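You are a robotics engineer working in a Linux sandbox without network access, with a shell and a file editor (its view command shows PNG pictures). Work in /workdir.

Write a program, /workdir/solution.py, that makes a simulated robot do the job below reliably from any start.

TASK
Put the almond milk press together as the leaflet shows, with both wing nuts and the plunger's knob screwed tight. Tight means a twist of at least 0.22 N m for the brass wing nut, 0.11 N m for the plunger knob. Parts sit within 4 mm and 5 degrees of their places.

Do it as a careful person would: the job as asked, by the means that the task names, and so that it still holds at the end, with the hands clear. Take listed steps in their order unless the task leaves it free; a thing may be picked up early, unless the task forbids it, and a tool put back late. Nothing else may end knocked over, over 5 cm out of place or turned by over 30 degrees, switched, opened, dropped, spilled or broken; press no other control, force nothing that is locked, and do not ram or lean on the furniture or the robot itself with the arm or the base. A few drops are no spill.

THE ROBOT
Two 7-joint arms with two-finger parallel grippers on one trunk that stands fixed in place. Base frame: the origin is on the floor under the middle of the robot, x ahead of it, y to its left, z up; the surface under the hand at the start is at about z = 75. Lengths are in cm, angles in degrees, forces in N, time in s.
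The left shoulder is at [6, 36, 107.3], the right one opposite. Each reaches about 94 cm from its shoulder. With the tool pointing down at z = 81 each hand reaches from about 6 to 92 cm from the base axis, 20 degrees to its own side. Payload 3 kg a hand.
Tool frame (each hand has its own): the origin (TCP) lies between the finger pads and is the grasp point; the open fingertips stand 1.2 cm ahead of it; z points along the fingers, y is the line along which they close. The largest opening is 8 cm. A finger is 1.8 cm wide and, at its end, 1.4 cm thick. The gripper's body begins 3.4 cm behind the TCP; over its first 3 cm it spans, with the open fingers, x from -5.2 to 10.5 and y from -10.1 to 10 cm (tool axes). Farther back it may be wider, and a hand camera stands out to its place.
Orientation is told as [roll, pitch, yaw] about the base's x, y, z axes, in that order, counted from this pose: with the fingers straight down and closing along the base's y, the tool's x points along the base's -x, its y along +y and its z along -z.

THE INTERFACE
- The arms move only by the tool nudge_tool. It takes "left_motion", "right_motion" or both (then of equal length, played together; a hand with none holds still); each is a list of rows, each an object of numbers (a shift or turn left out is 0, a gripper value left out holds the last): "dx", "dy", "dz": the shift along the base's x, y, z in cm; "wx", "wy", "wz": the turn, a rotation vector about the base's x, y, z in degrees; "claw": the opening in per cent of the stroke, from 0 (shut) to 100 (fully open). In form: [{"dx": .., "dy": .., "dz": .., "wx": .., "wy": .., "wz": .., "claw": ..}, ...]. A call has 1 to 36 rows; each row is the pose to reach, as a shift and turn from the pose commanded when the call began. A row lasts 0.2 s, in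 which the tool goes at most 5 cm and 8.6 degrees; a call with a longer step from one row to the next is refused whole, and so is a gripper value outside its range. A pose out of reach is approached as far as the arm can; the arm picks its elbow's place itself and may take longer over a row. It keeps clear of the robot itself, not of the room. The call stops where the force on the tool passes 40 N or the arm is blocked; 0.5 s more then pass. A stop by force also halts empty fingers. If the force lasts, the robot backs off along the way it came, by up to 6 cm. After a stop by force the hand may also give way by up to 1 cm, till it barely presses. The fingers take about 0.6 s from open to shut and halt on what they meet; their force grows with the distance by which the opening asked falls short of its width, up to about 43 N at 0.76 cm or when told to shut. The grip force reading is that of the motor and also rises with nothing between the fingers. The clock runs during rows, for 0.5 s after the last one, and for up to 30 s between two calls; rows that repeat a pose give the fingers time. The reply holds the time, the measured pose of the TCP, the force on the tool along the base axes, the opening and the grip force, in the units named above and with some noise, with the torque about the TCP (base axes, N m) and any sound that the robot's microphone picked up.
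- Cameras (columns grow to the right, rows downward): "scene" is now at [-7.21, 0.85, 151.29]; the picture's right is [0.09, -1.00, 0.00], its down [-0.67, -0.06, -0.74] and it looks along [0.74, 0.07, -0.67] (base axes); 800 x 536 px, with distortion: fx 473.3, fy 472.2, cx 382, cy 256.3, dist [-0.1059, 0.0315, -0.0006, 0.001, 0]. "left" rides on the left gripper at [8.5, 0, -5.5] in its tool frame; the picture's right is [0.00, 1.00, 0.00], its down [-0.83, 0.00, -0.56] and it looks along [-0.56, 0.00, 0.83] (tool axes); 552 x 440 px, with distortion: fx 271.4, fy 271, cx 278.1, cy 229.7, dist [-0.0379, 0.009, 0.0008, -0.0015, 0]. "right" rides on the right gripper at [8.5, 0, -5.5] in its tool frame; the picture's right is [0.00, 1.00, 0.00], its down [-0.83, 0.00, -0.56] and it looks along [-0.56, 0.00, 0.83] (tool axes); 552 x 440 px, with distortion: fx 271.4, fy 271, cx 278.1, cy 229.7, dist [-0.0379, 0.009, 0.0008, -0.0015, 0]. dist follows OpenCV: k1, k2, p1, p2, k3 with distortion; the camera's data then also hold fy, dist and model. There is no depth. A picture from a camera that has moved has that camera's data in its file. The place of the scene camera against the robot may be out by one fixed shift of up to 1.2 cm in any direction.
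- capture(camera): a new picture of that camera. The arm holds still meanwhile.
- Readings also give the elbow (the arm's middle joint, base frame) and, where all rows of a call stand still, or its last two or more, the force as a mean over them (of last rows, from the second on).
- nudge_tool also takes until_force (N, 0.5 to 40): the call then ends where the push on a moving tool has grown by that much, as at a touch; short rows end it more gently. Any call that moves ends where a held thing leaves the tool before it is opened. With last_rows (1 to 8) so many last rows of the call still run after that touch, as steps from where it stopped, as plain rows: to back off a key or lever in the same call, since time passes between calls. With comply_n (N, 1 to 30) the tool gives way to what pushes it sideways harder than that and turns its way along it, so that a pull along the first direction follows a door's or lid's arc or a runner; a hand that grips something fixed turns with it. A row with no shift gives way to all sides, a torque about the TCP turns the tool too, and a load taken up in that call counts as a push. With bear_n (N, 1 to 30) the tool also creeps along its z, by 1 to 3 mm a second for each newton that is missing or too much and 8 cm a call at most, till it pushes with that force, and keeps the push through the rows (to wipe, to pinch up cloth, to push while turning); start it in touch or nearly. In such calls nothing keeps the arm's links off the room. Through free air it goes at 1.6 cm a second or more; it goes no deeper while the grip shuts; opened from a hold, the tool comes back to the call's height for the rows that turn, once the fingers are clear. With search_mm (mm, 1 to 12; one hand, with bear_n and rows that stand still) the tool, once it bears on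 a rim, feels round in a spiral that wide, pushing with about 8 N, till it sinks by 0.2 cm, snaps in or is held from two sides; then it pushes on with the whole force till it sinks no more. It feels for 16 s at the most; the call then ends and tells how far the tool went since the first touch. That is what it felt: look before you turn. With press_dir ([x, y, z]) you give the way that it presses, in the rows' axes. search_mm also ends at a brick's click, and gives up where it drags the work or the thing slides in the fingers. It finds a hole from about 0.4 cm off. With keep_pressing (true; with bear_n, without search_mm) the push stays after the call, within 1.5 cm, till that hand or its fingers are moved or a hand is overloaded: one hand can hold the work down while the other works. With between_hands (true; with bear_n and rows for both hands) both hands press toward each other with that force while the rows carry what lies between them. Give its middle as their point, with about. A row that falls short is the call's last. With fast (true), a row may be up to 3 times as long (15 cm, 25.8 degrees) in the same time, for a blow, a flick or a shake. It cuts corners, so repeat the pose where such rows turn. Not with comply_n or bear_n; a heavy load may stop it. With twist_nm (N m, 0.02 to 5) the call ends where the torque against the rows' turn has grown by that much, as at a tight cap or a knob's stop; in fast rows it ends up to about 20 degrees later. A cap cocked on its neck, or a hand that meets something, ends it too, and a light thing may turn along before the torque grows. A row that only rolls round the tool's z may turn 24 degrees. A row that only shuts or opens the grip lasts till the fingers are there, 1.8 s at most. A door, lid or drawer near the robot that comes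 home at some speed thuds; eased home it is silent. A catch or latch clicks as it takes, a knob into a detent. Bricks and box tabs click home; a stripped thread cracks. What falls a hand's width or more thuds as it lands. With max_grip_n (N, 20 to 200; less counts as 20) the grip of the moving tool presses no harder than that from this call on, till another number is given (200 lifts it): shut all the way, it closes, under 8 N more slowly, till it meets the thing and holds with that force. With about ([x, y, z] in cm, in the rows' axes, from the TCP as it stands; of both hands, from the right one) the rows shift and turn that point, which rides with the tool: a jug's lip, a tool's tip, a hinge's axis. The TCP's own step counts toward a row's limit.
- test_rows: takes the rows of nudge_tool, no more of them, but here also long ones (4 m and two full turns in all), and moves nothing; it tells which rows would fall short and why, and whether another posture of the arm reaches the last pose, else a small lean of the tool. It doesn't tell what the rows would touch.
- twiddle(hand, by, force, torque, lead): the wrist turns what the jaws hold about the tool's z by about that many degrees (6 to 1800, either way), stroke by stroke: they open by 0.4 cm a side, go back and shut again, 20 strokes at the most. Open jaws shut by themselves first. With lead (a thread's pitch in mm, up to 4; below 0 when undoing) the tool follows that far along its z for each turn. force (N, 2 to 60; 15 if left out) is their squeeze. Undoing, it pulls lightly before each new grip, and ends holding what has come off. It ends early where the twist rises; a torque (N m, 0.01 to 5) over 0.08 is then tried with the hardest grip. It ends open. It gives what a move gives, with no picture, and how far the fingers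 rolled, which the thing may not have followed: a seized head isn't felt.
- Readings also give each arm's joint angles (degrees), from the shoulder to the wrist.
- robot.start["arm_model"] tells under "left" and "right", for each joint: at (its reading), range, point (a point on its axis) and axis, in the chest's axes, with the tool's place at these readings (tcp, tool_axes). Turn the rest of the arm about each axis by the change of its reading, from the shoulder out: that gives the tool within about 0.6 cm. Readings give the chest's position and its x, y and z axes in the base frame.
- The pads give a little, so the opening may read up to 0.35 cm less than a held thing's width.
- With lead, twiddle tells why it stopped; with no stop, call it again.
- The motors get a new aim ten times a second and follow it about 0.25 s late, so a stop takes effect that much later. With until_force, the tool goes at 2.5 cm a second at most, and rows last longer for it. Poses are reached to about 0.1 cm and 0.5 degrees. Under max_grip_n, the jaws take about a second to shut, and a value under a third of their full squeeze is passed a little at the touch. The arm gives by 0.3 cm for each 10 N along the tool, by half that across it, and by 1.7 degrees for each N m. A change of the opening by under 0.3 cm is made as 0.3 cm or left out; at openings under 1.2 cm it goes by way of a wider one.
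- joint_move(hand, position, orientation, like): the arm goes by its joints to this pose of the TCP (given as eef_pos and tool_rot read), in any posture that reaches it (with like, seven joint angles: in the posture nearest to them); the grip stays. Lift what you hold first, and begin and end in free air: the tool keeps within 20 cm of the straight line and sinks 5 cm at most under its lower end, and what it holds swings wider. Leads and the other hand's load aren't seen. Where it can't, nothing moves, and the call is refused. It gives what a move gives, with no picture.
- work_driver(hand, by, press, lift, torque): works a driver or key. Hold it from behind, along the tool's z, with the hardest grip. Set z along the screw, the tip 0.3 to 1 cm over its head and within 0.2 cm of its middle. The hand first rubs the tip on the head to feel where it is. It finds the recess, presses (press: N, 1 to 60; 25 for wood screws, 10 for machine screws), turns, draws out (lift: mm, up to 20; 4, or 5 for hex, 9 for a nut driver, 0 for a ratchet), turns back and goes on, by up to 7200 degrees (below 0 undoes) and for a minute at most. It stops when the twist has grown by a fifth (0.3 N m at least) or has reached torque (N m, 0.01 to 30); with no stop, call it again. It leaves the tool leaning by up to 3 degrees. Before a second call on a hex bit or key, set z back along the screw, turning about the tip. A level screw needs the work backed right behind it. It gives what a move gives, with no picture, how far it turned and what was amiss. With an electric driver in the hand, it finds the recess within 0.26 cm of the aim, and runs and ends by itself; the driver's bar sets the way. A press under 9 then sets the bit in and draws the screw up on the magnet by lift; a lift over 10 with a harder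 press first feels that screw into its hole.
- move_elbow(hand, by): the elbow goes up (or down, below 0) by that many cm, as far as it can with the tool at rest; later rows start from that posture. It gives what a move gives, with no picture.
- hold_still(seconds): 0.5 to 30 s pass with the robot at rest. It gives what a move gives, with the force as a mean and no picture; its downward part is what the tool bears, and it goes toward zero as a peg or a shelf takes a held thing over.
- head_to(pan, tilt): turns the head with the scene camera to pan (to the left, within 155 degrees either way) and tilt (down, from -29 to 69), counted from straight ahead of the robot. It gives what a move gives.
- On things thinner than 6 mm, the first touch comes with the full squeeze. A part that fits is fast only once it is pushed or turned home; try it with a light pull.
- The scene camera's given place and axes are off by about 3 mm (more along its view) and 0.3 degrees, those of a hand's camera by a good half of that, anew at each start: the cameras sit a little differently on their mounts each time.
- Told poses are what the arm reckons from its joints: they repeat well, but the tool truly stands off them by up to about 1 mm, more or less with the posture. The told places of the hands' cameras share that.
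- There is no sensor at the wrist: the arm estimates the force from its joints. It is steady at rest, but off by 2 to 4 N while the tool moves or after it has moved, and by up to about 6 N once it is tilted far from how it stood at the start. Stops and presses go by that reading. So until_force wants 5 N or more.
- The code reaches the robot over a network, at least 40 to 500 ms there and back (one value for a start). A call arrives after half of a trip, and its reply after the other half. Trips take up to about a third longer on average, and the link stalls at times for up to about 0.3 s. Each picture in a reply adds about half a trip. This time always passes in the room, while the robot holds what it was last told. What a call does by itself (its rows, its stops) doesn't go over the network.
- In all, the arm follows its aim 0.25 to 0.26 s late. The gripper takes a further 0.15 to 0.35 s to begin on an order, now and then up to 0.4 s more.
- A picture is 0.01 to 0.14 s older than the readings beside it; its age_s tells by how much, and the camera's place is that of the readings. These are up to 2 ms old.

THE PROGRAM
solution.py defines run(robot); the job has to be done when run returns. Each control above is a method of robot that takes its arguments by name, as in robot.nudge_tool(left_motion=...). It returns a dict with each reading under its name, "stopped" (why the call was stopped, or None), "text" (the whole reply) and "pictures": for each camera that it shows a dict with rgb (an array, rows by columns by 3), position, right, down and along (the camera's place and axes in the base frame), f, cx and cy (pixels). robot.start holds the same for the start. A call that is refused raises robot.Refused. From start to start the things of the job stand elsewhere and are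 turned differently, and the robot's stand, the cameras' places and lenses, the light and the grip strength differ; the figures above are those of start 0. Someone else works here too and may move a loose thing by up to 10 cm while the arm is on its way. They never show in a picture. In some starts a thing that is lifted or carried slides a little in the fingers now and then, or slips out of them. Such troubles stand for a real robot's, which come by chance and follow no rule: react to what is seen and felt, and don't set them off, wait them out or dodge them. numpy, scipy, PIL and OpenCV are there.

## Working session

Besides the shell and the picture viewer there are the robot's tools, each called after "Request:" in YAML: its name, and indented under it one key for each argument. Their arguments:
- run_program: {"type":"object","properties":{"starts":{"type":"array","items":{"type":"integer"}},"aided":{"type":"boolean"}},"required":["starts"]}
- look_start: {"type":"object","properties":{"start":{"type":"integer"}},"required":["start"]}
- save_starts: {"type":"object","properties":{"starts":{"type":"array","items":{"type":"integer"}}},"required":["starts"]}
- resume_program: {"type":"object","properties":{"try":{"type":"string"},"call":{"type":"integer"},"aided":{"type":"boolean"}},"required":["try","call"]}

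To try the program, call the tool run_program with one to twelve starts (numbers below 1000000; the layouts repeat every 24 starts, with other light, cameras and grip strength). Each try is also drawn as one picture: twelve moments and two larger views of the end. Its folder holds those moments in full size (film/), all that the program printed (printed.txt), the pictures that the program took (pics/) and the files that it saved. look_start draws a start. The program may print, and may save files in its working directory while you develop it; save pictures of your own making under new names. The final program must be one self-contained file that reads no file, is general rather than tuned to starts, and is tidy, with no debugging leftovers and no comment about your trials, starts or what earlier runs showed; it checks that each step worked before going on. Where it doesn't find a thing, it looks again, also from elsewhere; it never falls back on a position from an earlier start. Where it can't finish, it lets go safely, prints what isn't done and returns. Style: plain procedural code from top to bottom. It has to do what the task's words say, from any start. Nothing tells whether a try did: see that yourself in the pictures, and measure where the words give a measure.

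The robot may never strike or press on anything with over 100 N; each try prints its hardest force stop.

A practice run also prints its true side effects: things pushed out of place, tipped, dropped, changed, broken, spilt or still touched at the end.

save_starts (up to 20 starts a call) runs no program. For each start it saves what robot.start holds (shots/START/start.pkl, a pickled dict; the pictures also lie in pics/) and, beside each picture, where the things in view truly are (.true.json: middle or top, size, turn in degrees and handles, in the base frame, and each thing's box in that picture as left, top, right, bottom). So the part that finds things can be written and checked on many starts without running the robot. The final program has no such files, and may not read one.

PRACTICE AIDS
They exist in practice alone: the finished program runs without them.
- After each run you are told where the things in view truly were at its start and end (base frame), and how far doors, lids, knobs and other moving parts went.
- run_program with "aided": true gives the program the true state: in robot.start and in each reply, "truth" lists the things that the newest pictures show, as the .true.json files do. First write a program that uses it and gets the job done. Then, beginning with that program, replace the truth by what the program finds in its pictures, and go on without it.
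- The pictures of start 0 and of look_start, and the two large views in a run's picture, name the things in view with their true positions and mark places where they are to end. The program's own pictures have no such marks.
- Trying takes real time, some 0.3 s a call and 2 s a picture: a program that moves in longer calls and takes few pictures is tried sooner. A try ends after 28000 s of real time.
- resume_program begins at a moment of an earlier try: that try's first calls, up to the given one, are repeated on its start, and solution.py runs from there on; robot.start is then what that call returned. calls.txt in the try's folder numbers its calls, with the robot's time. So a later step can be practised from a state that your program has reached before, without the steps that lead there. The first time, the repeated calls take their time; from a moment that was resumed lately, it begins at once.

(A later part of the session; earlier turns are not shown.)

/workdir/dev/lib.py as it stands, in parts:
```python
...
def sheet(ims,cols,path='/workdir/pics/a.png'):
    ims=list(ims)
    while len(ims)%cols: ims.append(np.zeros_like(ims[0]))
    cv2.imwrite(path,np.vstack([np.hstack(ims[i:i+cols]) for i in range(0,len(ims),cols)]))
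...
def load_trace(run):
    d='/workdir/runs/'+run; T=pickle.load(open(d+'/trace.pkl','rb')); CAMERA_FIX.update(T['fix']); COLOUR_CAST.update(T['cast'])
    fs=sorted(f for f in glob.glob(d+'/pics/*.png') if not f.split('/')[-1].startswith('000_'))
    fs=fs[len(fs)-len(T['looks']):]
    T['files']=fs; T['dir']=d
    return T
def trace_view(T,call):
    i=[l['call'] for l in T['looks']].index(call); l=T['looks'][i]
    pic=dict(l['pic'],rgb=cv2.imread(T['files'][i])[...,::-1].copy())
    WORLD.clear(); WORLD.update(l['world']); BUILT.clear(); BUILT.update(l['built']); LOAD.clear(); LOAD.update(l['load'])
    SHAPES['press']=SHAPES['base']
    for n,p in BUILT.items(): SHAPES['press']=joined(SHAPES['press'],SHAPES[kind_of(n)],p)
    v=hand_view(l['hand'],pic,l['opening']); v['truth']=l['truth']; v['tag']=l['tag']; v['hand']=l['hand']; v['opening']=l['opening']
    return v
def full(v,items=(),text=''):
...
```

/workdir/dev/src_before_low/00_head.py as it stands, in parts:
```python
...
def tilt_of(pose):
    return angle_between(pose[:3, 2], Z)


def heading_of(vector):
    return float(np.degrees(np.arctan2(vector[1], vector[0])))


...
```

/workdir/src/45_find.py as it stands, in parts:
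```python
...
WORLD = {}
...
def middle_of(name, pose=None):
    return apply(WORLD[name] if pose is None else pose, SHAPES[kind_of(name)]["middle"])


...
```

```bash
cd /workdir; ls; ls -d runs/* 2>/dev/null | tail -15; cat dev/an.sh dev/tr.sh dev/mk.sh dev/build.sh; cat dev/trace.py
```

```text
dev
pics
runs
shots
solution.py
src
start0
runs/035_start55
runs/035_start57
runs/035_start67
runs/036_start49
runs/036_start53
runs/036_start54
runs/036_start56
runs/036_start58
runs/036_start59
runs/036_start60
runs/036_start61
runs/036_start62
runs/036_start63
runs/036_start64
runs/036_start65
#!/bin/bash
# an.sh run: the unusual lines of a trace
/workdir/dev/tr.sh $1 ${2:-0} ${3:-99999} 999 | python3 -c "
import sys,re
for l in sys.stdin:
    l=l.rstrip(); keep=any(w in l for w in ('False','FAILED','!','none','inf','STUCK','Trace','search','notice','aside','put_down','level_nut','route','File','Error'))
    if 'twist_nm' in l: keep=False
    m=re.search(r' s(0\.\d\d) ',l)
    if m and float(m.group(1))<0.36 and 'find' not in l: keep=True
    m=re.search(r' e\[([^\]]*)\]',l)
    if m and max(abs(float(x)) for x in m.group(1).split())>0.3: keep=True
    if '=====' in l: print(l.split()[0]+':'+l.split('=====')[1].replace(' ',''),end=' ')
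    elif keep: print('\n'+l[:150],end=' ')
print()
"
#!/bin/bash
# tr.sh run from-call to-call
awk -v a=${2:-0} -v b=${3:-99999} '$1>=a && $1<=b' /workdir/runs/$1/trace.txt | grep -v "changed by as much as was asked" | sed 's/; the commanded pose[^[]*//; s/  */ /g; s/\[ /[/g; s/ \]/]/g' | cut -c1-${4:-170}
#!/bin/bash
# mk.sh RUN TAG [files]: builds a trial that resumes at RUN's checkpoint TAG; prints the call number
run=$1; tag=$2; shift; shift
/workdir/dev/build.sh /workdir/dev/trace.py "$@"
python3 - "$run" "$tag" <<'P'
import glob,pickle,sys
d=sorted(glob.glob('/workdir/runs/'+sys.argv[1]))[-1]; T=pickle.load(open(d+'/trace.pkl','rb'))
s=[s for s in T['states'] if s['tag']==sys.argv[2]][0]
open('/workdir/solution.py','a').write('RESUME='+repr(pickle.dumps((s,T['fix'],T['cast'])))+'\n'); print(d,'call',s['call'])
P
#!/bin/bash
# build.sh [extra file]: concatenates the sources (and a trial script) into solution.py
cat /workdir/src/*.py "$@" > /workdir/solution.py


# ================================================================ practice tracing (not part of the final program)
import pickle, time, traceback
np.set_printoptions(suppress=True, precision=2, linewidth=200)
TR = dict(calls=0, truth=[], looks=[], states=[], depth=0, out=[])
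TRUE = {'press base':'press','milk bowl':'bowl','white sieve stand':'stand','sieve disc':'disc','perforated cylinder':'cylinder','plunger':'plunger','walnut crossbar':'crossbar','black spacer sleeve':'sleeve','plunger knob':'knob','brass wing nut':'nut'}
def say(*a):
    line='%4d %6.1f %s'%(TR['calls'], READING.get('time_s',0), ' '*TR['depth'])+' '.join(str(x) for x in a)
    with open('trace.txt','a') as f: f.write(line+'\n')
def err(name):
    if name not in WORLD: return ''
    k=kind_of(name); c=apply(WORLD[name],SHAPES['base' if k=='press' else k]['middle'])
    ts=[t for t in TR['truth'] if TRUE.get(t['name'])==k]
    s='%s@%s t%.0f'%(name,c.round(1),tilt_of(WORLD[name]))
    if ts:
        t=min(ts,key=lambda t:np.linalg.norm(c-t['centre'])); s+=' e%s T%d'%((c-t['centre']).round(2),t['tilt'])
    return s
_command=command
def command(robot,name,**a):
    r=_command(robot,name,**a); TR['calls']+=1+('left the tool' in (r['stopped'] or ''))
    h=a.get('hand') or ('left' if 'left_motion' in a else 'right')
    q=np.array(r[h+'_joint angles']); w=max(abs(q[0]),abs(q[2]))>90
    if w!=TR.get(h,False) or name=='joint_move': say('  ! joints',name,h,q,r[h+'_elbow'])
    TR[h]=w
    if 'out of reach' in r['text']: say('  short',[l[:200] for l in r['text'].split('\n') if 'out of reach' in l][0].replace('out of reach, approached as far as the arm can','')[-110:])
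    sounds=[l for l in r['text'].split('\n') if any(w in l for w in ('sound','heard','thud','crack','click'))]
    if (r['stopped'] and ('until_force' not in a or 'grown' not in r['stopped'])) or sounds or 'search_mm' in a:
        say('  !',h,{k:v for k,v in a.items() if 'motion' not in k},(r['stopped'] or '')[:150],sounds,'F',r[h+'_ft_force'],'z',r[h+'_eef_pos'][2])
    return r
def look(robot,hand):
    r=robot.capture(camera=hand); TR['calls']+=1; picture=r['pictures'][hand]
    view=hand_view(hand,picture,opening_of(hand)); READING_BIAS[hand].append(offset_between(read_pose(hand),view['tool']))
    TR['truth']=r.get('truth') or []
    TR['looks'].append(dict(call=TR['calls'],hand=hand,pic={k:v for k,v in picture.items() if k!='rgb'},opening=opening_of(hand),truth=TR['truth'],world=dict(WORLD),built=dict(BUILT),load=dict(LOAD),tag=traceback.extract_stack(limit=2)[0].name))
    return view
def traced(name,show):
    f=globals()[name]
    def g(*a,**k):
        TR['depth']+=1
        try: r=f(*a,**k)
        finally: TR['depth']-=1
        s=show(r,*a,**k)
        if s is not None: say(name,s)
        return r
    globals()[name]=g
def tool_text(h,T): 
    p=posture(h,T[None]); return '%s %s slant %.0f span %.0f swing %.0f bend %.0f roll %.0f'%(h,T[:3,3].round(1),180-tilt_of(T),p['span'][0],p['swing'][0],p['bend'][0],p['roll'][0])
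def keep(r,*a,**k): TR['score']=r[1]
_best_of=best_of
def best_of(results):
    r=_best_of(results); TR['score']=r[1]; return r
traced('fit_among',keep); traced('fit_at_rest',keep)
sc=lambda: 's%.2f'%TR.get('score',0)
traced('find',lambda r,n,v,area,fallen=False: '%s s%.2f %s t%s'%(n,r[1],middle_of(n,r[0]).round(1),round(tilt_of(r[0]))) if r[0] is not None else n+' none')
traced('locate',lambda r,n,v: '%s %s %s'%(r,sc(),err(n)))
traced('locate_press',lambda r,v: '%s %s %s yaw %.1f'%(r,sc(),err('press'),heading_of(WORLD['press'][:3,0])))
traced('measure_load',lambda r,v: '%s %s w%.2f %s grip %s'%(r,sc(),opening_of(LOAD['hand']),err(LOAD['name']),np.r_[apply(LOAD['grip'],SHAPES[kind_of(LOAD['name'])]['middle']),LOAD['grip'][:3,2]].round(2)))
traced('measure_rod',lambda r,v: LOAD['rod'].round(2))
traced('notice_changes',lambda r,*a: r or None)
traced('best_pick',lambda r,n,g,near: '%s cost %.1f %s goals %d'%(n,r[0],tool_text(r[1],r[2]) if r[1] else '-',len(r[3])))
traced('best_goal',lambda r,g: 'final %s %s'%(r[0]['final'],tool_text(LOAD['hand'],r[1])) if r[0] else 'none')
traced('route',lambda r,h,*a: 'spare %.1f'%r[0] if r[0]<0 else None)
traced('cross_over',lambda r,robot,h,goal,*a: 'FAILED at %s for %s'%(tool_text(h,tool_pose(h)),tool_text(h,goal)) if r is None else None)
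traced('move_exactly',lambda r,robot,h,T: None if r else 'FAILED %s'%offset_between(tool_pose(h),T))
traced('feel_down',lambda r,robot,h,d,*a: 'of %.2f short %.2f F%s %s'%(d,r,READING[h+'_ft_force'],'stop' if READING['stopped'] else '') if READING['stopped'] or d>5 else None)
traced('check_seated',lambda r,robot,h,n,seat: '%s %s %s off %s'%(r,sc(),err(n),(inverse(WORLD['press']@seat)@WORLD[n])[:3,3].round(2)))
traced('measure_on_press',lambda r,robot,h,n,seat: '%s %s %s z %.2f'%(r,sc(),err(n),WORLD[n][2,3]))
traced('set_jaws',lambda r,robot,h,o,**k: '%.1f w %.2f z %.2f Fz %.1f Mz %.2f'%(o,r,tool_pose(h)[2,3],READING[h+'_ft_force'][2],twist_of(h)) if tool_pose(h)[2,3]>95 and 'knob' not in BUILT else None)
traced('roll',lambda r,robot,h,angle,*a,**k: '%.0f %s Mz %.2f g %.1f w %.2f Fz %.1f z %.2f'%(angle,'STOP' if r else '',twist_of(h),READING[h+'_gripper_force'],opening_of(h),READING[h+'_ft_force'][2],tool_pose(h)[2,3]) if angle<0 and (angle!=-14 or r or wings_resist(h)) else None)
for n in ('take','hover','line_up','insert','set_aside','put_down','level_nut','search','pull_nut_tight','screw_on','make_room','unwind'):
    traced(n,lambda r,*a,n=n: ('-> %s'%(r if n!='take' else r is not None)) if n not in('take','hover','line_up') or not r else None)
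_build_in=build_in
def dump(): pickle.dump(dict(looks=TR['looks'],states=TR['states'],fix=CAMERA_FIX,cast=COLOUR_CAST),open('trace.pkl','wb'))
def checkpoint(tag): TR['states'].append(dict(tag=tag,call=TR['calls'],world=dict(WORLD),built=dict(BUILT),bias={h:list(READING_BIAS[h][-6:]) for h in HANDS})); dump()
def build_in(robot,name):
    say('=====',name); checkpoint(name); _build_in(robot,name)
_screw_on=screw_on
def screw_on(robot,name,seat):
    checkpoint('screw '+name); return _screw_on(robot,name,seat)
_run=run
def run(robot):
    try:
        if 'RESUME' not in globals() or robot.start['time_s']<1: return _run(robot)
        s,fix,cast=pickle.loads(RESUME); READING.update(robot.start); CAMERA_FIX.update(fix); COLOUR_CAST.update(cast); READING_BIAS.update(s['bias']); WORLD.update(s['world']); BUILT.update(s['built']); TR['calls']=s['call']
        SHAPES['press']=SHAPES['base']; WORLD['press'][2,3]=75
        for n,p in BUILT.items(): SHAPES['press']=joined(SHAPES['press'],SHAPES[kind_of(n)],p)
        if 'trial' in globals(): return trial(robot)
        for name in PARTS:
            if name not in BUILT: build_in(robot,name)
        clear_hands(robot)
    except Stuck as e:
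        say('STUCK',e); clear_hands(robot)
    except Exception:
        say(traceback.format_exc()); raise
    finally: dump()
```

```bash
cd /workdir; cat > dev/t15.py <<'E'
exec(open('/workdir/dev/lib.py').read())
T=load_trace('036_start54')
print([(l['call'],l['tag']) for l in T['looks']])
ims=[]
for c in (44,53,67):
    try: v=trace_view(T,c)
    except Exception as e: print(e); continue
    ims.append(full(v,[('stand',WORLD['stand'])],str(c)))
v=trace_view(T,[l['call'] for l in T['looks']][-1])
for n,p in WORLD.items(): print(n,middle_of(n).round(1),round(tilt_of(p)),round(heading_of(p[:3,0])))
for t in v['truth']: print(t['name'],t['centre'],t.get('yaw'),t.get('tilt'))
sheet(ims,3)
E
python3 dev/t15.py; cat src/60_track.py
```

```text
[(2, 'survey'), (3, 'survey'), (5, 'survey'), (6, 'survey'), (8, 'survey'), (9, 'survey'), (11, 'survey'), (12, 'survey'), (16, 'get_ready'), (18, 'get_ready'), (25, 'take'), (27, 'hover'), (30, 'line_up'), (37, 'check_seated'), (42, 'get_ready'), (44, 'get_ready'), (50, 'look_from_above'), (53, 'look_from_above'), (58, 'look_from_above'), (61, 'look_from_above'), (64, 'look_from_above'), (67, 'look_from_above'), (70, 'look_from_above'), (73, 'look_from_above'), (76, 'look_from_above'), (79, 'look_from_above'), (82, 'look_from_above'), (85, 'look_from_above'), (88, 'look_from_above'), (91, 'look_from_above'), (94, 'look_from_above'), (97, 'look_from_above')]
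press [69.8 -0.1 84.1] 0 90
leaflet [97.1 -0.7 88.7] 0 1
board 1 [68.6 29.4 75.4] 0 90
board 2 [ 68.8 -29.7  75.4] 0 90
sleeve 1 [ 68.3 -30.2  82.4] 0 0
sleeve 2 [71.6 32.8 82.4] 0 1
crossbar [68.6 40.4 76.7] 1 0
cylinder [ 82.2 -11.   78.7] 1 -2
plunger [ 79.4 -34.2  84.4] 0 -6
stand [56.8 -3.  26. ] 0 122
disc [ 56.  -39.4  76.8] 1 -1
knob [ 68.4 -39.9  77.8] 1 0
nut 1 [52.6 38.6 75.7] 121 -58
nut 2 [ 51.3 -23.   75.7] 97 -74
press base [70.0, 0.0, 84.0] -90.0 0
milk bowl [70.0, 0.1, 79.4] -120.0 0
white sieve stand [56.8, -2.9, 76.0] 122.0 0
sieve disc [56.1, -39.3, 76.8] 148.0 0
perforated cylinder [82.2, -10.7, 78.7] -5.0 0
plunger [79.4, -34.0, 84.4] -44.0 0
walnut crossbar [68.8, 40.5, 76.8] 0.0 0
black spacer sleeve [71.8, 33.0, 82.4] -90.0 0
black spacer sleeve [68.3, -30.0, 82.4] -90.0 0
plunger knob [68.5, -39.7, 77.8] 23.0 0
brass wing nut [52.8, 38.8, 75.7] -58.0 122
brass wing nut [51.3, -22.9, 75.8] -74.0 90
drying board [68.8, 29.5, 76.5] -90.0 0


# ---------------------------------------------------------------- keeping track of things

PARTS = ("bowl", "stand", "disc", "cylinder", "plunger", "sleeve 1", "sleeve 2", "crossbar", "nut 1", "nut 2", "knob")
SEARCH_ORDER = ("press", "leaflet", "board 1", "board 2", "sleeve 1", "sleeve 2", "crossbar", "bowl", "cylinder",
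                "plunger", "stand", "disc", "knob", "nut 1", "nut 2")
SURVEY_HEIGHT = 108.0
SURVEY_STOPS = ((52, 42, -14), (72, 42, -14), (72, 14, -42), (52, 14, -42))
PARKED = {hand: shift(40, 46 * SIDE[hand], 110) @ DOWN for hand in HANDS}

# A fit counts from the score SEEN on, and is beyond doubt from SURE on.
SEEN, SURE = 0.3, 0.45


class Stuck(Exception):
    """The job can't go on."""


def holds_something(hand):
    return opening_of(hand) > 0.15


def is_wound(hand):
    """Whether the shoulder has gone round the wrong way, which leaves the arm short of reach."""
    return np.abs(READING[hand + "_joint angles"][0:3:2]).max() > 125


def cross_over(robot, hand, goal, opening=None):
    """Takes the hand to above a goal; gives the path down to it, or None if it didn't get there."""
    other = HANDS[hand == "left"]
    if goal is not PARKED[hand] and not is_near(tool_pose(other), PARKED[other], 5, 20):
        travel(robot, other, PARKED[other])
    load = LOAD if LOAD.get("hand") == hand else {}
    for _ in range(2):
        if is_wound(hand):
            unwind(robot, hand)
        spare, across, end = route(hand, tool_pose(hand), goal, opening or opening_of(hand), load)
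        if spare < -2 or follow(robot, hand, across, opening):
            return None
        if not is_wound(hand):
            break
    return line_between(tool_pose(hand), end) if is_near(tool_pose(hand), across[-1], 4, 15) else None


def unwind(robot, hand):
    """Draws the hand back, and brings the arm to standing elbow up again, high over the table."""
    rise(robot, hand, max(SURVEY_HEIGHT - tool_pose(hand)[2, 3], 0), 3.0)
    axes = (aligning(tool_pose(hand)[:3, 2], -Z) @ tool_pose(hand))[:3, :3]
    if move(robot, hand, pose_at((45, 36 * SIDE[hand], 117), axes)) or tool_pose(hand)[2, 3] < SURVEY_HEIGHT:
        return
    for ahead in ((68, 36 * SIDE[hand], 117), (60, 36 * SIDE[hand], 122), (52, 42 * SIDE[hand], 117)):
        arm = posture(hand, pose_at(ahead, axes)[None])
        with contextlib.suppress(robot.Refused):
            command(robot, "joint_move", hand=hand, position=list(ahead), orientation=READING[hand + "_tool_rot"],
                    like=[0, 15, 0, 90, 0, float(arm["bend"][0]), float(arm["roll"][0])])
            return


def travel(robot, hand, goal, opening=None):
    down = cross_over(robot, hand, goal, opening)
    return down is not None and not follow(robot, hand, down)


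def survey(robot, offset=(0, 0)):
    """Pictures of the whole table, from both hands."""
    views = []
    for x, *sides in SURVEY_STOPS:
        targets = [shift(x + offset[0], y + offset[1], SURVEY_HEIGHT) @ DOWN for y in sides]
        offsets = [offset_between(tool_pose(hand), target) for hand, target in zip(HANDS, targets)]
        count = int(np.max(np.linalg.norm(np.reshape(offsets, (2, 2, 3)), axis=2) / (4.5, 8))) + 1
        command(robot, "nudge_tool", **{hand + "_motion": [row_of(offset * (row + 1) / count) for row in range(count)]
                                        for hand, offset in zip(HANDS, offsets)})
        views += [look(robot, hand) for hand in HANDS]
    return views


def search_area(name):
    if name == "press":
        return (45, -32), (92, 32)
    press = WORLD["press"][:3, 3]
    if kind_of(name) == "board":
        return around(press + (0, 30 if name == "board 1" else -30, 0), 12)
    return around(press + (20, 0, 0), 12) if name == "leaflet" else around(press - (2, 0, 0), (24, 68))


def find_everything(robot, views):
    for offset in ((0, 0), (6, 5), (-6, -5)):
        views = views + survey(robot, offset)
        for name in SEARCH_ORDER:
            if name not in WORLD and all(first in WORLD for first in SEARCH_ORDER[:min(SEARCH_ORDER.index(name), 2)]):
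                pose, score = find(name, views, search_area(name), fallen=any(offset))
                if score > SEEN - 0.05:
                    WORLD[name] = pose
        if len(WORLD) == len(SEARCH_ORDER):
            return
    raise Stuck("could not find: " + ", ".join(name for name in SEARCH_ORDER if name not in WORLD))


def note(name, pose):
    """Notes where a thing is. As all look the same after half a turn, it is kept the way round that it was."""
    WORLD[name] = pose @ turn(Z, 180 * (pose[:3, 0] @ WORLD[name][:3, 0] < 0))


def look_from_above(robot, hand, place, height):
    """A view of a place from a height, or None if the hand can't get there."""
    target = within_reach(hand, [shift(place[0] - 6, place[1], height) @ DOWN])[0]
    return look(robot, hand) if travel(robot, hand, target) else None


def search(robot, name):
    """Finds a thing that isn't where it was: first nearby, then on the whole table."""
    last = middle_of(name)
    hand = LOAD.get("hand", HANDS[int(last[1] < 0)])
    WORLD[name] = shift(z=0 if name == "press" else -50) @ WORLD[name]
    height = SURVEY_HEIGHT + 8 * bool(LOAD)
    views = [view for side in (-9, 9) if (view := look_from_above(robot, hand, last + side * Y, height))]
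    best = find(name, views, around(last, 17), fallen=True) if views else (None, 0.0)
    if best[1] < SURE and not LOAD:
        for hand in HANDS:
            travel(robot, hand, PARKED[hand])
        best = best_of([best, find(name, survey(robot), search_area(name), fallen=True)])
    if best[1] < SEEN:
        raise Stuck(f"the {name} is lost")
    note(name, best[0])


def is_shown(name, view):
    """Whether a view shows enough of a thing to judge it by."""
    near = np.linalg.norm(middle_of(name) - view["pose"][:3, 3]) < (36 if kind_of(name) == "nut" else 48)
    return near and share_shown(name, WORLD[name], view) > (0.2 if name == "press" else 0.6)


def notice_changes(view, skip=()):
    """Follows the things that a view shows to have been moved; gives their names."""
    moved = []
    for name in ("press", *PARTS):
        if name in WORLD and name not in skip and is_shown(name, view):
            if fit_at_rest(name, WORLD[name], [view])[1] < SEEN:
                pose, score = find(name, [view], around(middle_of(name), 12))
                if score > SURE:
                    note(name, pose)
                    moved.append(name)
    return moved


def locate(name, views):
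    """Measures a loose part, a large one by the nearest views alone; tells whether they show it."""
    distances = np.array([np.linalg.norm(view["pose"][:3, 3] - middle_of(name)) for view in views])
    near = list(itertools.compress(views, (distances < 1.3 * distances.min()) | (kind_of(name) in SCREWED)))
    rough = fit_among(name, WORLD[name], views[:1], (1, 1, 0.03, 2, 2, 20), (10, 7, 4, 2.5))[0]
    best = best_of([fit_at_rest(name, start, near) for start in (WORLD[name], rough)])
    for fallen in (False, True):
        if best[1] < SURE or kind_of(name) == "nut":
            pose, score = find(name, views, around(middle_of(name), 2.5), fallen)
            if score > SEEN:
                pose, score = fit_at_rest(name, pose, near)
            best = (pose, score) if score > best[1] + 0.05 * fallen else best
    if best[1] < SURE and kind_of(name) == "nut":
        best = best_of([best, fit_leaning(name, best[0], views), fit_leaning(name, WORLD[name], views)])
    if best[1] > SURE - 0.08:
        note(name, best[0])
    return best[1] > SURE - 0.08


def locate_press(view):
    """Measures the press in a view, also if it has been pushed a little; tells whether the view agrees."""
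    others = things_near(middle_of("press"), 15, ["press"])
    if len(seen_edges("press", WORLD["press"], view, others)) < 100:
        return True
    pose, score = fit_at_rest("press", WORLD["press"], [view])
    if score < SEEN:
        pushed = [turned_about(shift(x, y) @ WORLD["press"], turn(Z, angle), middle_of("press") + (x, y, 0))
                  for x, y, angle in lattice((-1, 0, 1), (-1, 0, 1), (-6, 0, 6))]
        found = best_of([fit("press", start, [view], (), (14, 9, 5, 2), (1, 1, 0.003, 0.02, 0.02, 5)) for start in pushed])
        found = fit_at_rest("press", found[0], [view])
        pose, score = found if found[1] > score + 0.12 else (pose, score)
    if score > SEEN:
        note("press", pose)
    return score > SEEN


def measure_load(view):
    """Measures how the part sits in the fingers; tells whether the view shows it."""
    name, tool, slack = LOAD["name"], view["tool"], (0.3, 0.3, 0.3, 5, 5, 5)
    pose, score = fit_among(name, tool @ LOAD["grip"], [view], slack, (8, 5, 3, 2, 1.5))
    if score < 0.6:
        starts = [tool @ shift(x, 0, z) @ turn(Y, angle) @ LOAD["grip"] for x, z in ((0, 0), (0, 0.7), (0.5, 0), (-0.5, 0))
                  for angle in (0, 6, -6, 15, -15, 28, -28)]
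        if kind_of(name) == "nut" and opening_of(LOAD["hand"]) < 3:
            starts += [tool @ shift(x, -LOAD["grip"][1, 3], z) @ LOAD["grip"] @ turn(Z, angle)
                       for x, z, angle in lattice((-0.4, 0, 0.4), (-1, -0.5, 0), range(30, 151, 15))]
        slid = best_of([fit_among(name, start, [view], slack, (12, 8, 5, 3, 1.5)) for start in starts[1:]])
        pose, score = slid if slid[1] > score + 0.05 else (pose, score)
    if score > SEEN:
        LOAD["grip"] = inverse(tool) @ pose
    WORLD[name] = tool @ LOAD["grip"]
    return score > SEEN
```

View /workdir/pics/a.png

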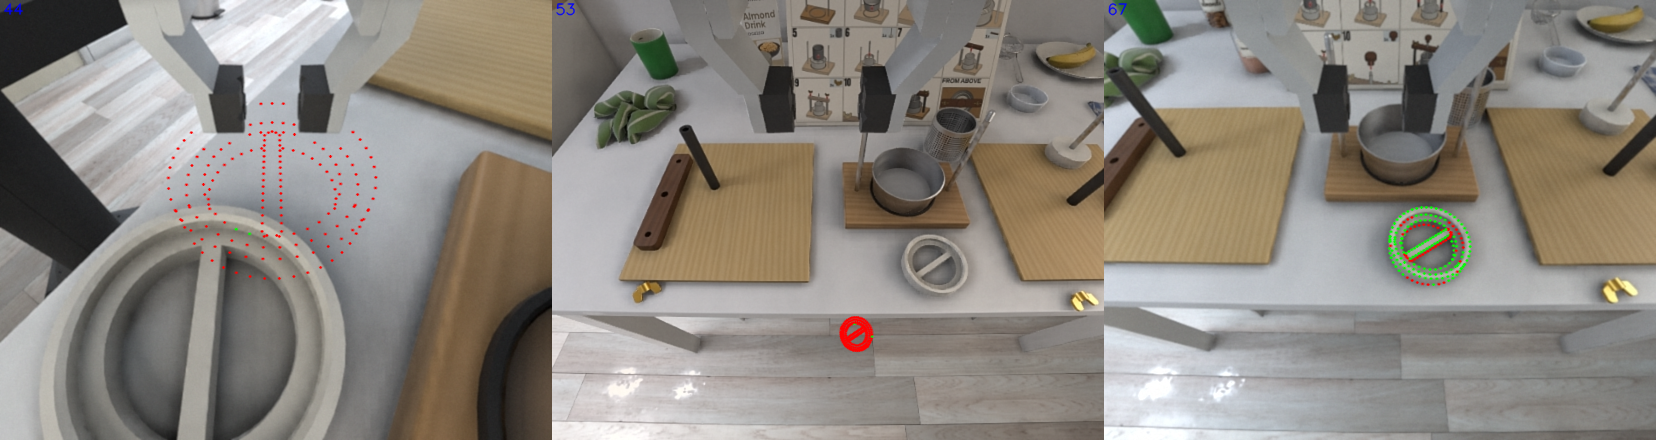

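```bash
cd /workdir; cat src/10_shapes.py src/30_arm.py
```

```text
# ---------------------------------------------------------------- shapes of the parts

FIELD_STEP = 0.04


def outline_field(outline):
    """The signed distance from a flat outline, as a table."""
    corner = outline.min(0) - 1.5
    width, height = np.ceil((outline.max(0) + 1.5 - corner) / FIELD_STEP).astype(int)
    mask = np.zeros((height, width), np.uint8)
    cv2.fillPoly(mask, [np.round((outline - corner) / FIELD_STEP * 16).astype(np.int32)], 1, shift=4)
    outside = cv2.distanceTransform(1 - mask, cv2.DIST_L2, 5)
    inside = cv2.distanceTransform(mask, cv2.DIST_L2, 5)
    return dict(corner=corner, field=(outside - inside + mask) * FIELD_STEP)


def outline_sides(outline):
    """Each side of an anticlockwise outline: its ends, its outward normal and the normal before it."""
    ends = np.roll(outline, -1, 0)
    along = unit(ends - outline)
    normals = np.c_[along[:, 1], -along[:, 0]]
    return zip(outline, ends, normals, np.roll(normals, 1, 0))


def spread(a, b, step):
    count = max(1, int(round(np.linalg.norm(np.subtract(b, a)) / step)))
    return a + np.subtract(b, a) * ((np.arange(count) + 0.5) / count)[:, None]


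def edge_rows(points, tangents, normals_a, normals_b, sharp):
    """Edge samples: place, direction, the normals of the faces that meet, and whether it is a crease."""
    columns = np.broadcast_arrays(points, tangents, normals_a, normals_b)
    return np.c_[np.concatenate(columns, -1).reshape(-1, 12), np.full(columns[0].size // 3, float(sharp))]


def lathed(profile, step, frame=np.eye(4)):
    """A body of revolution from its anticlockwise (radius, height) profile."""
    profile = np.array(profile, float)

    def swept(flat, angles):
        flat = np.reshape(flat, (-1, 1, 2))
        return np.stack(np.broadcast_arrays(flat[..., 0] * np.cos(angles), flat[..., 0] * np.sin(angles),
                                            flat[..., 1]), -1)

    edges, meridians = [], np.radians(np.arange(0, 360, 10))
    for a, b, normal, before in outline_sides(profile):
        if a[0] > 0:
            around = np.linspace(0, 2 * np.pi, max(12, int(2 * np.pi * a[0] / step)), endpoint=False)
            edges.append(edge_rows(swept(a, around), swept((1, 0), around + np.pi / 2), swept(normal, around),
                                   swept(before, around), normal @ before < 0.6))
        if normal[0] > 0.1:
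            edges.append(edge_rows(swept(spread(a, b, step), meridians), swept(unit(b - a), meridians),
                                   swept(normal, meridians - np.pi / 36), swept(normal, meridians + np.pi / 36), False))
    across_axis = np.where(profile[:, :1] == 0, profile - (1, 0), profile)
    return dict(outline_field(across_axis), frame=frame, thickness=None, edges=np.vstack(edges))


def slab(outline, thickness, step, frame=np.eye(4)):
    """An anticlockwise outline in the xy plane, drawn up along z."""
    outline, edges = np.array(outline, float), []
    for a, b, normal, before in outline_sides(outline):
        for height, face in ((0, -Z), (thickness, Z)):
            edges.append(edge_rows(spread(np.r_[a, height], np.r_[b, height], step), unit(np.r_[b - a, 0]),
                                   np.r_[normal, 0], face, True))
        edges.append(edge_rows(spread(np.r_[a, 0], np.r_[a, thickness], step), Z, np.r_[normal, 0],
                               np.r_[before, 0], normal @ before < 0.6))
    return dict(outline_field(outline), frame=frame, thickness=thickness, edges=np.vstack(edges))


def rectangle(length, width, bevel=0.0):
    x, y = length / 2, width / 2
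    if not bevel:
        return [(x, -y), (x, y), (-x, y), (-x, -y)]
    half = [(x - bevel, -y), (x - 0.3 * bevel, 0.3 * bevel - y), (x, bevel - y),
            (x, y - bevel), (x - 0.3 * bevel, y - 0.3 * bevel), (x - bevel, y)]
    return half + [(-u, -v) for u, v in half]


def hole_rim(x, height, radius, face):
    outward = circle(1, 0, 14)
    return edge_rows((x, 0, height) + radius * outward, np.cross(Z, outward), face, face, True)


def drawn_line(a, b, frame):
    return moved_edges(frame, edge_rows(spread(a, b, 1.5), unit(np.subtract(b, a)), Z, Z, True))


def moved_edges(pose, edges):
    turned = (edges[:, 3:12].reshape(-1, 3) @ pose[:3, :3].T).reshape(-1, 9)
    return np.c_[apply(pose, edges[:, :3]), turned, edges[:, 12]]


def shape(solids, marks=(), colour=None, core=()):
    """Joins solids, and edges that are only drawn on them, into a part that shows its colour at the core points."""
    edges = np.vstack([*marks, *(moved_edges(solid["frame"], solid["edges"]) for solid in solids)])
    middle = (edges[:, :3].min(0) + edges[:, :3].max(0)) / 2
    return dict(solids=solids, marks=list(marks), edges=edges, colour=colour, core=np.reshape(core, (-1, 3)),
                middle=middle, reach=edges[:, :3].max(0) - middle, radius=np.linalg.norm(edges[:, :3] - middle, axis=1).max())


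def joined(form, part, pose):
    """A shape with a part added at a pose in its frame."""
    return shape(form["solids"] + [dict(solid, frame=pose @ solid["frame"]) for solid in part["solids"]],
                 form["marks"] + [moved_edges(pose, mark) for mark in part["marks"]], form["colour"], form["core"])


def lattice(xs, ys, zs):
    return np.array(list(itertools.product(xs, ys, zs)), float)


def circle(radius, height, count=8):
    around = np.arange(count) * 2 * np.pi / count
    return np.c_[radius * np.cos(around), radius * np.sin(around), np.full(count, height)]


def distance_to(kind, pose, points):
    """The signed distance of points from a part."""
    nearest = np.inf
    for solid in SHAPES[kind]["solids"]:
        local = apply(inverse(pose @ solid["frame"]), points)
        round_body = solid["thickness"] is None
        flat = np.stack([np.hypot(local[..., 0], local[..., 1]), local[..., 2]], -1) if round_body else local[..., :2]
        cell = (flat - solid["corner"]) / FIELD_STEP
        within = np.clip(cell, 0, np.array(solid["field"].shape[::-1]) - 1)
        index = (within + 0.5).astype(int)
        gap = solid["field"][index[..., 1], index[..., 0]]
        beyond = np.abs(cell - within) * FIELD_STEP
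        gap = np.where(beyond.any(-1), np.hypot(beyond.max(-1) + gap, beyond.min(-1)), gap)
        if not round_body:
            over = np.abs(local[..., 2] - solid["thickness"] / 2) - solid["thickness"] / 2
            gap = np.where((gap > 0) & (over > 0), np.hypot(gap, over), np.maximum(gap, over))
        nearest = np.minimum(nearest, gap)
    return nearest


# Each part's frame has its origin under its middle and z up as it is built in. x runs along the
# line of the posts, the stand's bar, the crossbar and the wings.
POST_X = 7.8
BASE_TOP = 2.2
POST_TOP = 18.0
BOARD_TOP = 1.0
POST = [(0, BASE_TOP), (0.4, BASE_TOP), (0.4, POST_TOP - 0.3), (0.28, POST_TOP), (0, POST_TOP)]
RING = [(5.36 + 0.21 * np.cos(angle), BASE_TOP + 0.1 + 0.21 * np.sin(angle)) for angle in np.arange(8) * np.pi / 4]
WING = [(0.7, 0.23), (1.68, 0.63), (1.85, 1.63), (1.76, 1.92), (1.56, 2.07), (0.95, 2.01), (0.69, 1.17)]
WING_FRAME = turn(X, 90) @ shift(z=-0.195)
PAGE_FRAME = turn(Y, -57) @ shift(16.4, 0, -0.3)
UNDER_PAGE = dict(slab([(0.4, 0), (17, 0), (17, 25.5)], 41.4, 40, turn(X, 90) @ shift(z=-20.7)), edges=np.zeros((0, 13)))
PANEL_LINES = ([((-14.4, y, 0.3), (11.5, y, 0.3)) for y in range(-20, 21, 10)]
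               + [((x, -20, 0.3), (x, 20, 0.3)) for x in np.linspace(-14.4, 11.5, 4)])

SHAPES = dict(
    base=shape([slab(rectangle(19.9, 13.4), 1.85, 0.9, shift(z=0.12)), lathed(RING, 0.7),
                lathed(POST, 0.7, shift(POST_X)), lathed(POST, 0.7, shift(-POST_X))],
               colour="beech", core=lattice((-8.8, -6.2, 6.2, 8.8), (-5.5, -3.8, 3.8, 5.5), (1.9,))),
    bowl=shape([lathed([(0, 0), (4.94, 0), (5.62, 4.36), (5.46, 4.44), (4.74, 0.26), (0, 0.26)], 0.6)]),
    stand=shape([lathed([(3.19, 0), (4.53, 0), (4.53, 1.95), (4.24, 2), (3.98, 1.76), (3.98, 1.12), (3.19, 1.14)], 0.6),
                 slab(rectangle(6.25, 0.8), 1.12, 0.4)], colour="pale", core=circle(3.9, 1.1)),
    disc=shape([lathed([(0, 0), (3.75, 0), (3.88, 0.2), (0.69, 0.2), (0.69, 1.43), (0.54, 1.6), (0, 1.6)], 0.3)],
               colour="pale", core=np.r_[circle(3.4, 0.1), circle(1.2, 0.1, 4)]),
    cylinder=shape([lathed([(3.62, 0), (3.89, 0), (3.88, 7.36), (3.56, 7.36)], 0.5)]),
    plunger=shape([lathed([(0, 1.75), (3.05, 1.75), (3.05, 0), (3.38, 0), (3.53, 0.15), (3.54, 2.16), (0.5, 2.16), (0.5, 15.1),
                           (0.4, 15.2), (0.4, 16.62), (0.28, 16.75), (0, 16.75)], 0.5)], colour="pale", core=circle(2.6, 1.5)),
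    sleeve=shape([lathed([(0.44, 0), (0.87, 0), (0.875, 12.8), (0.44, 12.72)], 0.35)],
                 colour="black", core=lattice((0,), (0,), np.linspace(0.8, 12, 8))),
    crossbar=shape([slab(rectangle(19.45, 3.55, 0.66), 1.58, 0.6)],
                   [hole_rim(x, height, radius, face) for x, radius in ((-POST_X, 0.49), (0, 0.6), (POST_X, 0.49))
                    for height, face in ((0, -Z), (1.58, Z))],
                   colour="walnut", core=lattice((-8.8, -5.5, -2, 2, 5.5, 8.8), (-1, 1), (0.8,))),
    nut=shape([lathed([(0.62, 0), (0.845, 0), (0.845, 1.085), (0.415, 1.085), (0.415, 0.1)], 0.15),
               slab(WING, 0.39, 0.15, WING_FRAME), slab(WING, 0.39, 0.15, turn(Z, 180) @ WING_FRAME)],
              colour="brass", core=np.r_[circle(0.55, 0.3, 4), lattice((-1.35, 1.35), (0,), (0.9, 1.35, 1.8))]),
    knob=shape([lathed([(0, 0), (1.05, 0), (1.05, 1.3), (1.95, 1.65), (1.97, 3), (1.75, 3.3), (1, 3.53), (0, 3.6)], 0.25)],
               colour="walnut", core=np.r_[circle(1.4, 2.4, 6), circle(0.5, 0.5, 3), circle(0.5, 3.1, 3)]),
    board=shape([slab(rectangle(28, 29), 0.85, 1.0)],
                colour="bamboo", core=lattice((-13, -4, 4, 13), (-13.5, -4, 4, 13.5), (0.9,))),
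    board_with_margin=shape([slab(rectangle(28.9, 29.9), 0.85, 1.0)]),
    tip=shape([lathed([(0, -1.3), (0.4, -1.3), (0.4, -0.15), (0.28, 0), (0, 0)], 0.12)]),
    peg=shape([lathed([(0, 0), (0.4, 0), (0.4, 2), (0, 2)], 0.5)]),
    leaflet=shape([slab(rectangle(30.4, 41.4), 0.3, 1.5, PAGE_FRAME), UNDER_PAGE],
                  [drawn_line(a, b, PAGE_FRAME) for a, b in PANEL_LINES]),
)

# The range of each colour in log red/green, log green/blue and log brightness against the picture's.
COLOURS = dict(beech=((0.21, 0.28), (0.24, 0.42), (-0.8, 0.2)), bamboo=((0.13, 0.195), (0.24, 0.44), (-0.9, 0.3)),
               walnut=((0.24, 0.42), (0.1, 0.28), (-1.8, -0.55)), brass=((0.08, 0.55), (0.55, 9), (-2, 1)),
               black=((-0.05, 0.16), (-0.08, 0.22), (-9, -1.05)), pale=((-0.04, 0.06), (-0.05, 0.1), (-1, 1)))


# ---------------------------------------------------------------- the arm and the hand

DOWN = np.diag([-1.0, 1.0, -1.0, 1.0])
SIDE = dict(left=1, right=-1)
UPPER_ARM, FOREARM, WRIST_OFFSET, WRIST_TO_TCP = 32.66, 39.28, 8.8, 20.7
FULL_OPENING = 8.0


def balls(xs, ys, zs, radius):
    return np.array([(x, y, z, radius) for x in xs for y in ys for z in zs], float)


FINGER = np.vstack([balls((-0.6, 0, 0.6), (0.3, 1.1), (-0.3, 0.3, 0.9), 0.3), balls((-0.5, 0.5), (1.45,), (-1.4,), 0.5),
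                    balls((-0.3, 0.3), (1.7,), (-2.6,), 0.8)])
HAND_BODY = np.vstack([balls((-1.1, 1.1), np.linspace(-9.3, 9.3, 14), (-4.3,), 0.9),
                       balls((0,), np.linspace(-8.2, 8.2, 10), (-6.2, -9), 2.1),
                       balls((-4.8, -3.3), (-1.3, 0, 1.3), (-4.95, -6.3, -7.7), 0.5),
                       balls((9.1,), (0,), (-6.4,), 2.1), balls((4, 6), (0,), (-8.5,), 1.0),
                       balls((-2.2, 2.2), (-2.2, 2.2), (-12.5,), 1.7), balls((0,), (-7, 7), (-13,), 2.3),
                       balls((-1.3, 1.3), (-4.8,), (-12.6,), 2.2),
                       balls((0,), (0,), (-15, -19, -23, -27), 4.7)])


def hand_balls(opening):
    """The hand as balls (x, y, z, radius) in the tool's frame."""
    finger = FINGER + (0, opening / 2, 0, 0)
    return np.vstack([finger, finger * (1, -1, 1, 1), HAND_BODY])


def posture(hand, poses):
    """How the arm stands, elbow up, for each of some tool poses."""
    shoulder = np.array([6, 36 * SIDE[hand], 107.3])
    pointing = poses[:, :3, 2]
    hub = poses[:, :3, 3] - WRIST_TO_TCP * pointing

    def square_to(vectors, axes):
        return unit(vectors - axes * np.sum(vectors * axes, 1, keepdims=True))

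    def signed_angle(a, b, axes):
        return np.degrees(np.arctan2(np.sum(np.cross(a, b) * axes, 1), np.sum(a * b, 1)))

    outward = square_to(hub - shoulder + 20 * Z, pointing)
    for _ in range(8):
        wrist = hub - WRIST_OFFSET * outward
        span = np.linalg.norm(wrist - shoulder, axis=1, keepdims=True)
        ahead = (wrist - shoulder) / span
        above = square_to(Z, ahead)
        cosine = np.clip((UPPER_ARM ** 2 + span ** 2 - FOREARM ** 2) / (2 * UPPER_ARM * span), -1, 1)
        elbow = shoulder + UPPER_ARM * (cosine * ahead + np.sqrt(1 - cosine ** 2) * above)
        hinge = np.cross(above, ahead)
        forearm = unit(unit(wrist - elbow) + 0.215 * np.cross(hinge, unit(wrist - elbow)))
        # With the wrist nearly straight the elbow gives way, and the wrist keeps to the arm's plane.
        across = forearm - pointing * np.sum(forearm * pointing, 1, keepdims=True)
        straight = np.maximum(0.45 - np.linalg.norm(across, axis=1, keepdims=True), 0)
        outward = unit(outward + 2 * unit(across + 2 * straight * np.cross(pointing, hinge)))
    bend_axis = np.cross(outward, pointing)
    roll = SIDE[hand] * signed_angle(-poses[:, :3, 0], outward, pointing)
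    return dict(span=span[:, 0], wrist=wrist, forearm=forearm, inward=-SIDE[hand] * bend_axis,
                swing=signed_angle(hinge, bend_axis, forearm), bend=signed_angle(forearm, pointing, bend_axis),
                roll=(roll + 225) % 360 - 225)


def strain(hand, poses):
    """0 where the arm is at ease, 1 and more where it is out of reach or at a joint's limit."""
    arm = posture(hand, poses)
    return np.max([0 * arm["span"], (arm["span"] - 65) / 6.2, (34 - arm["span"]) / 8, (30 - arm["bend"]) / 35,
                   (arm["bend"] - 135) / 25, (np.abs(arm["swing"]) - 70) / 45, (np.abs(arm["roll"] + 45) - 110) / 40], 0)


def arm_balls(hand, poses, opening):
    """The centres of the balls of hand, wrist and forearm for each pose, and their radii."""
    arm, local = posture(hand, poses), hand_balls(opening)
    links = np.array([(0, 0, 5.8), (0, 4, 5.8), (0, 8, 5.6), (8, 8, 5), (16, 6, 5.5), (24, 0, 6.5)])
    centres = (arm["wrist"][:, None] - links[:, :1] * arm["forearm"][:, None] + links[:, 1:2] * arm["inward"][:, None])
    return np.concatenate([carried(poses, local[:, :3]), centres], 1), np.r_[local[:, 3], links[:, 2]]


def carried(poses, points):
    return points @ poses[:, :3, :3].transpose(0, 2, 1) + poses[:, None, :3, 3]
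```

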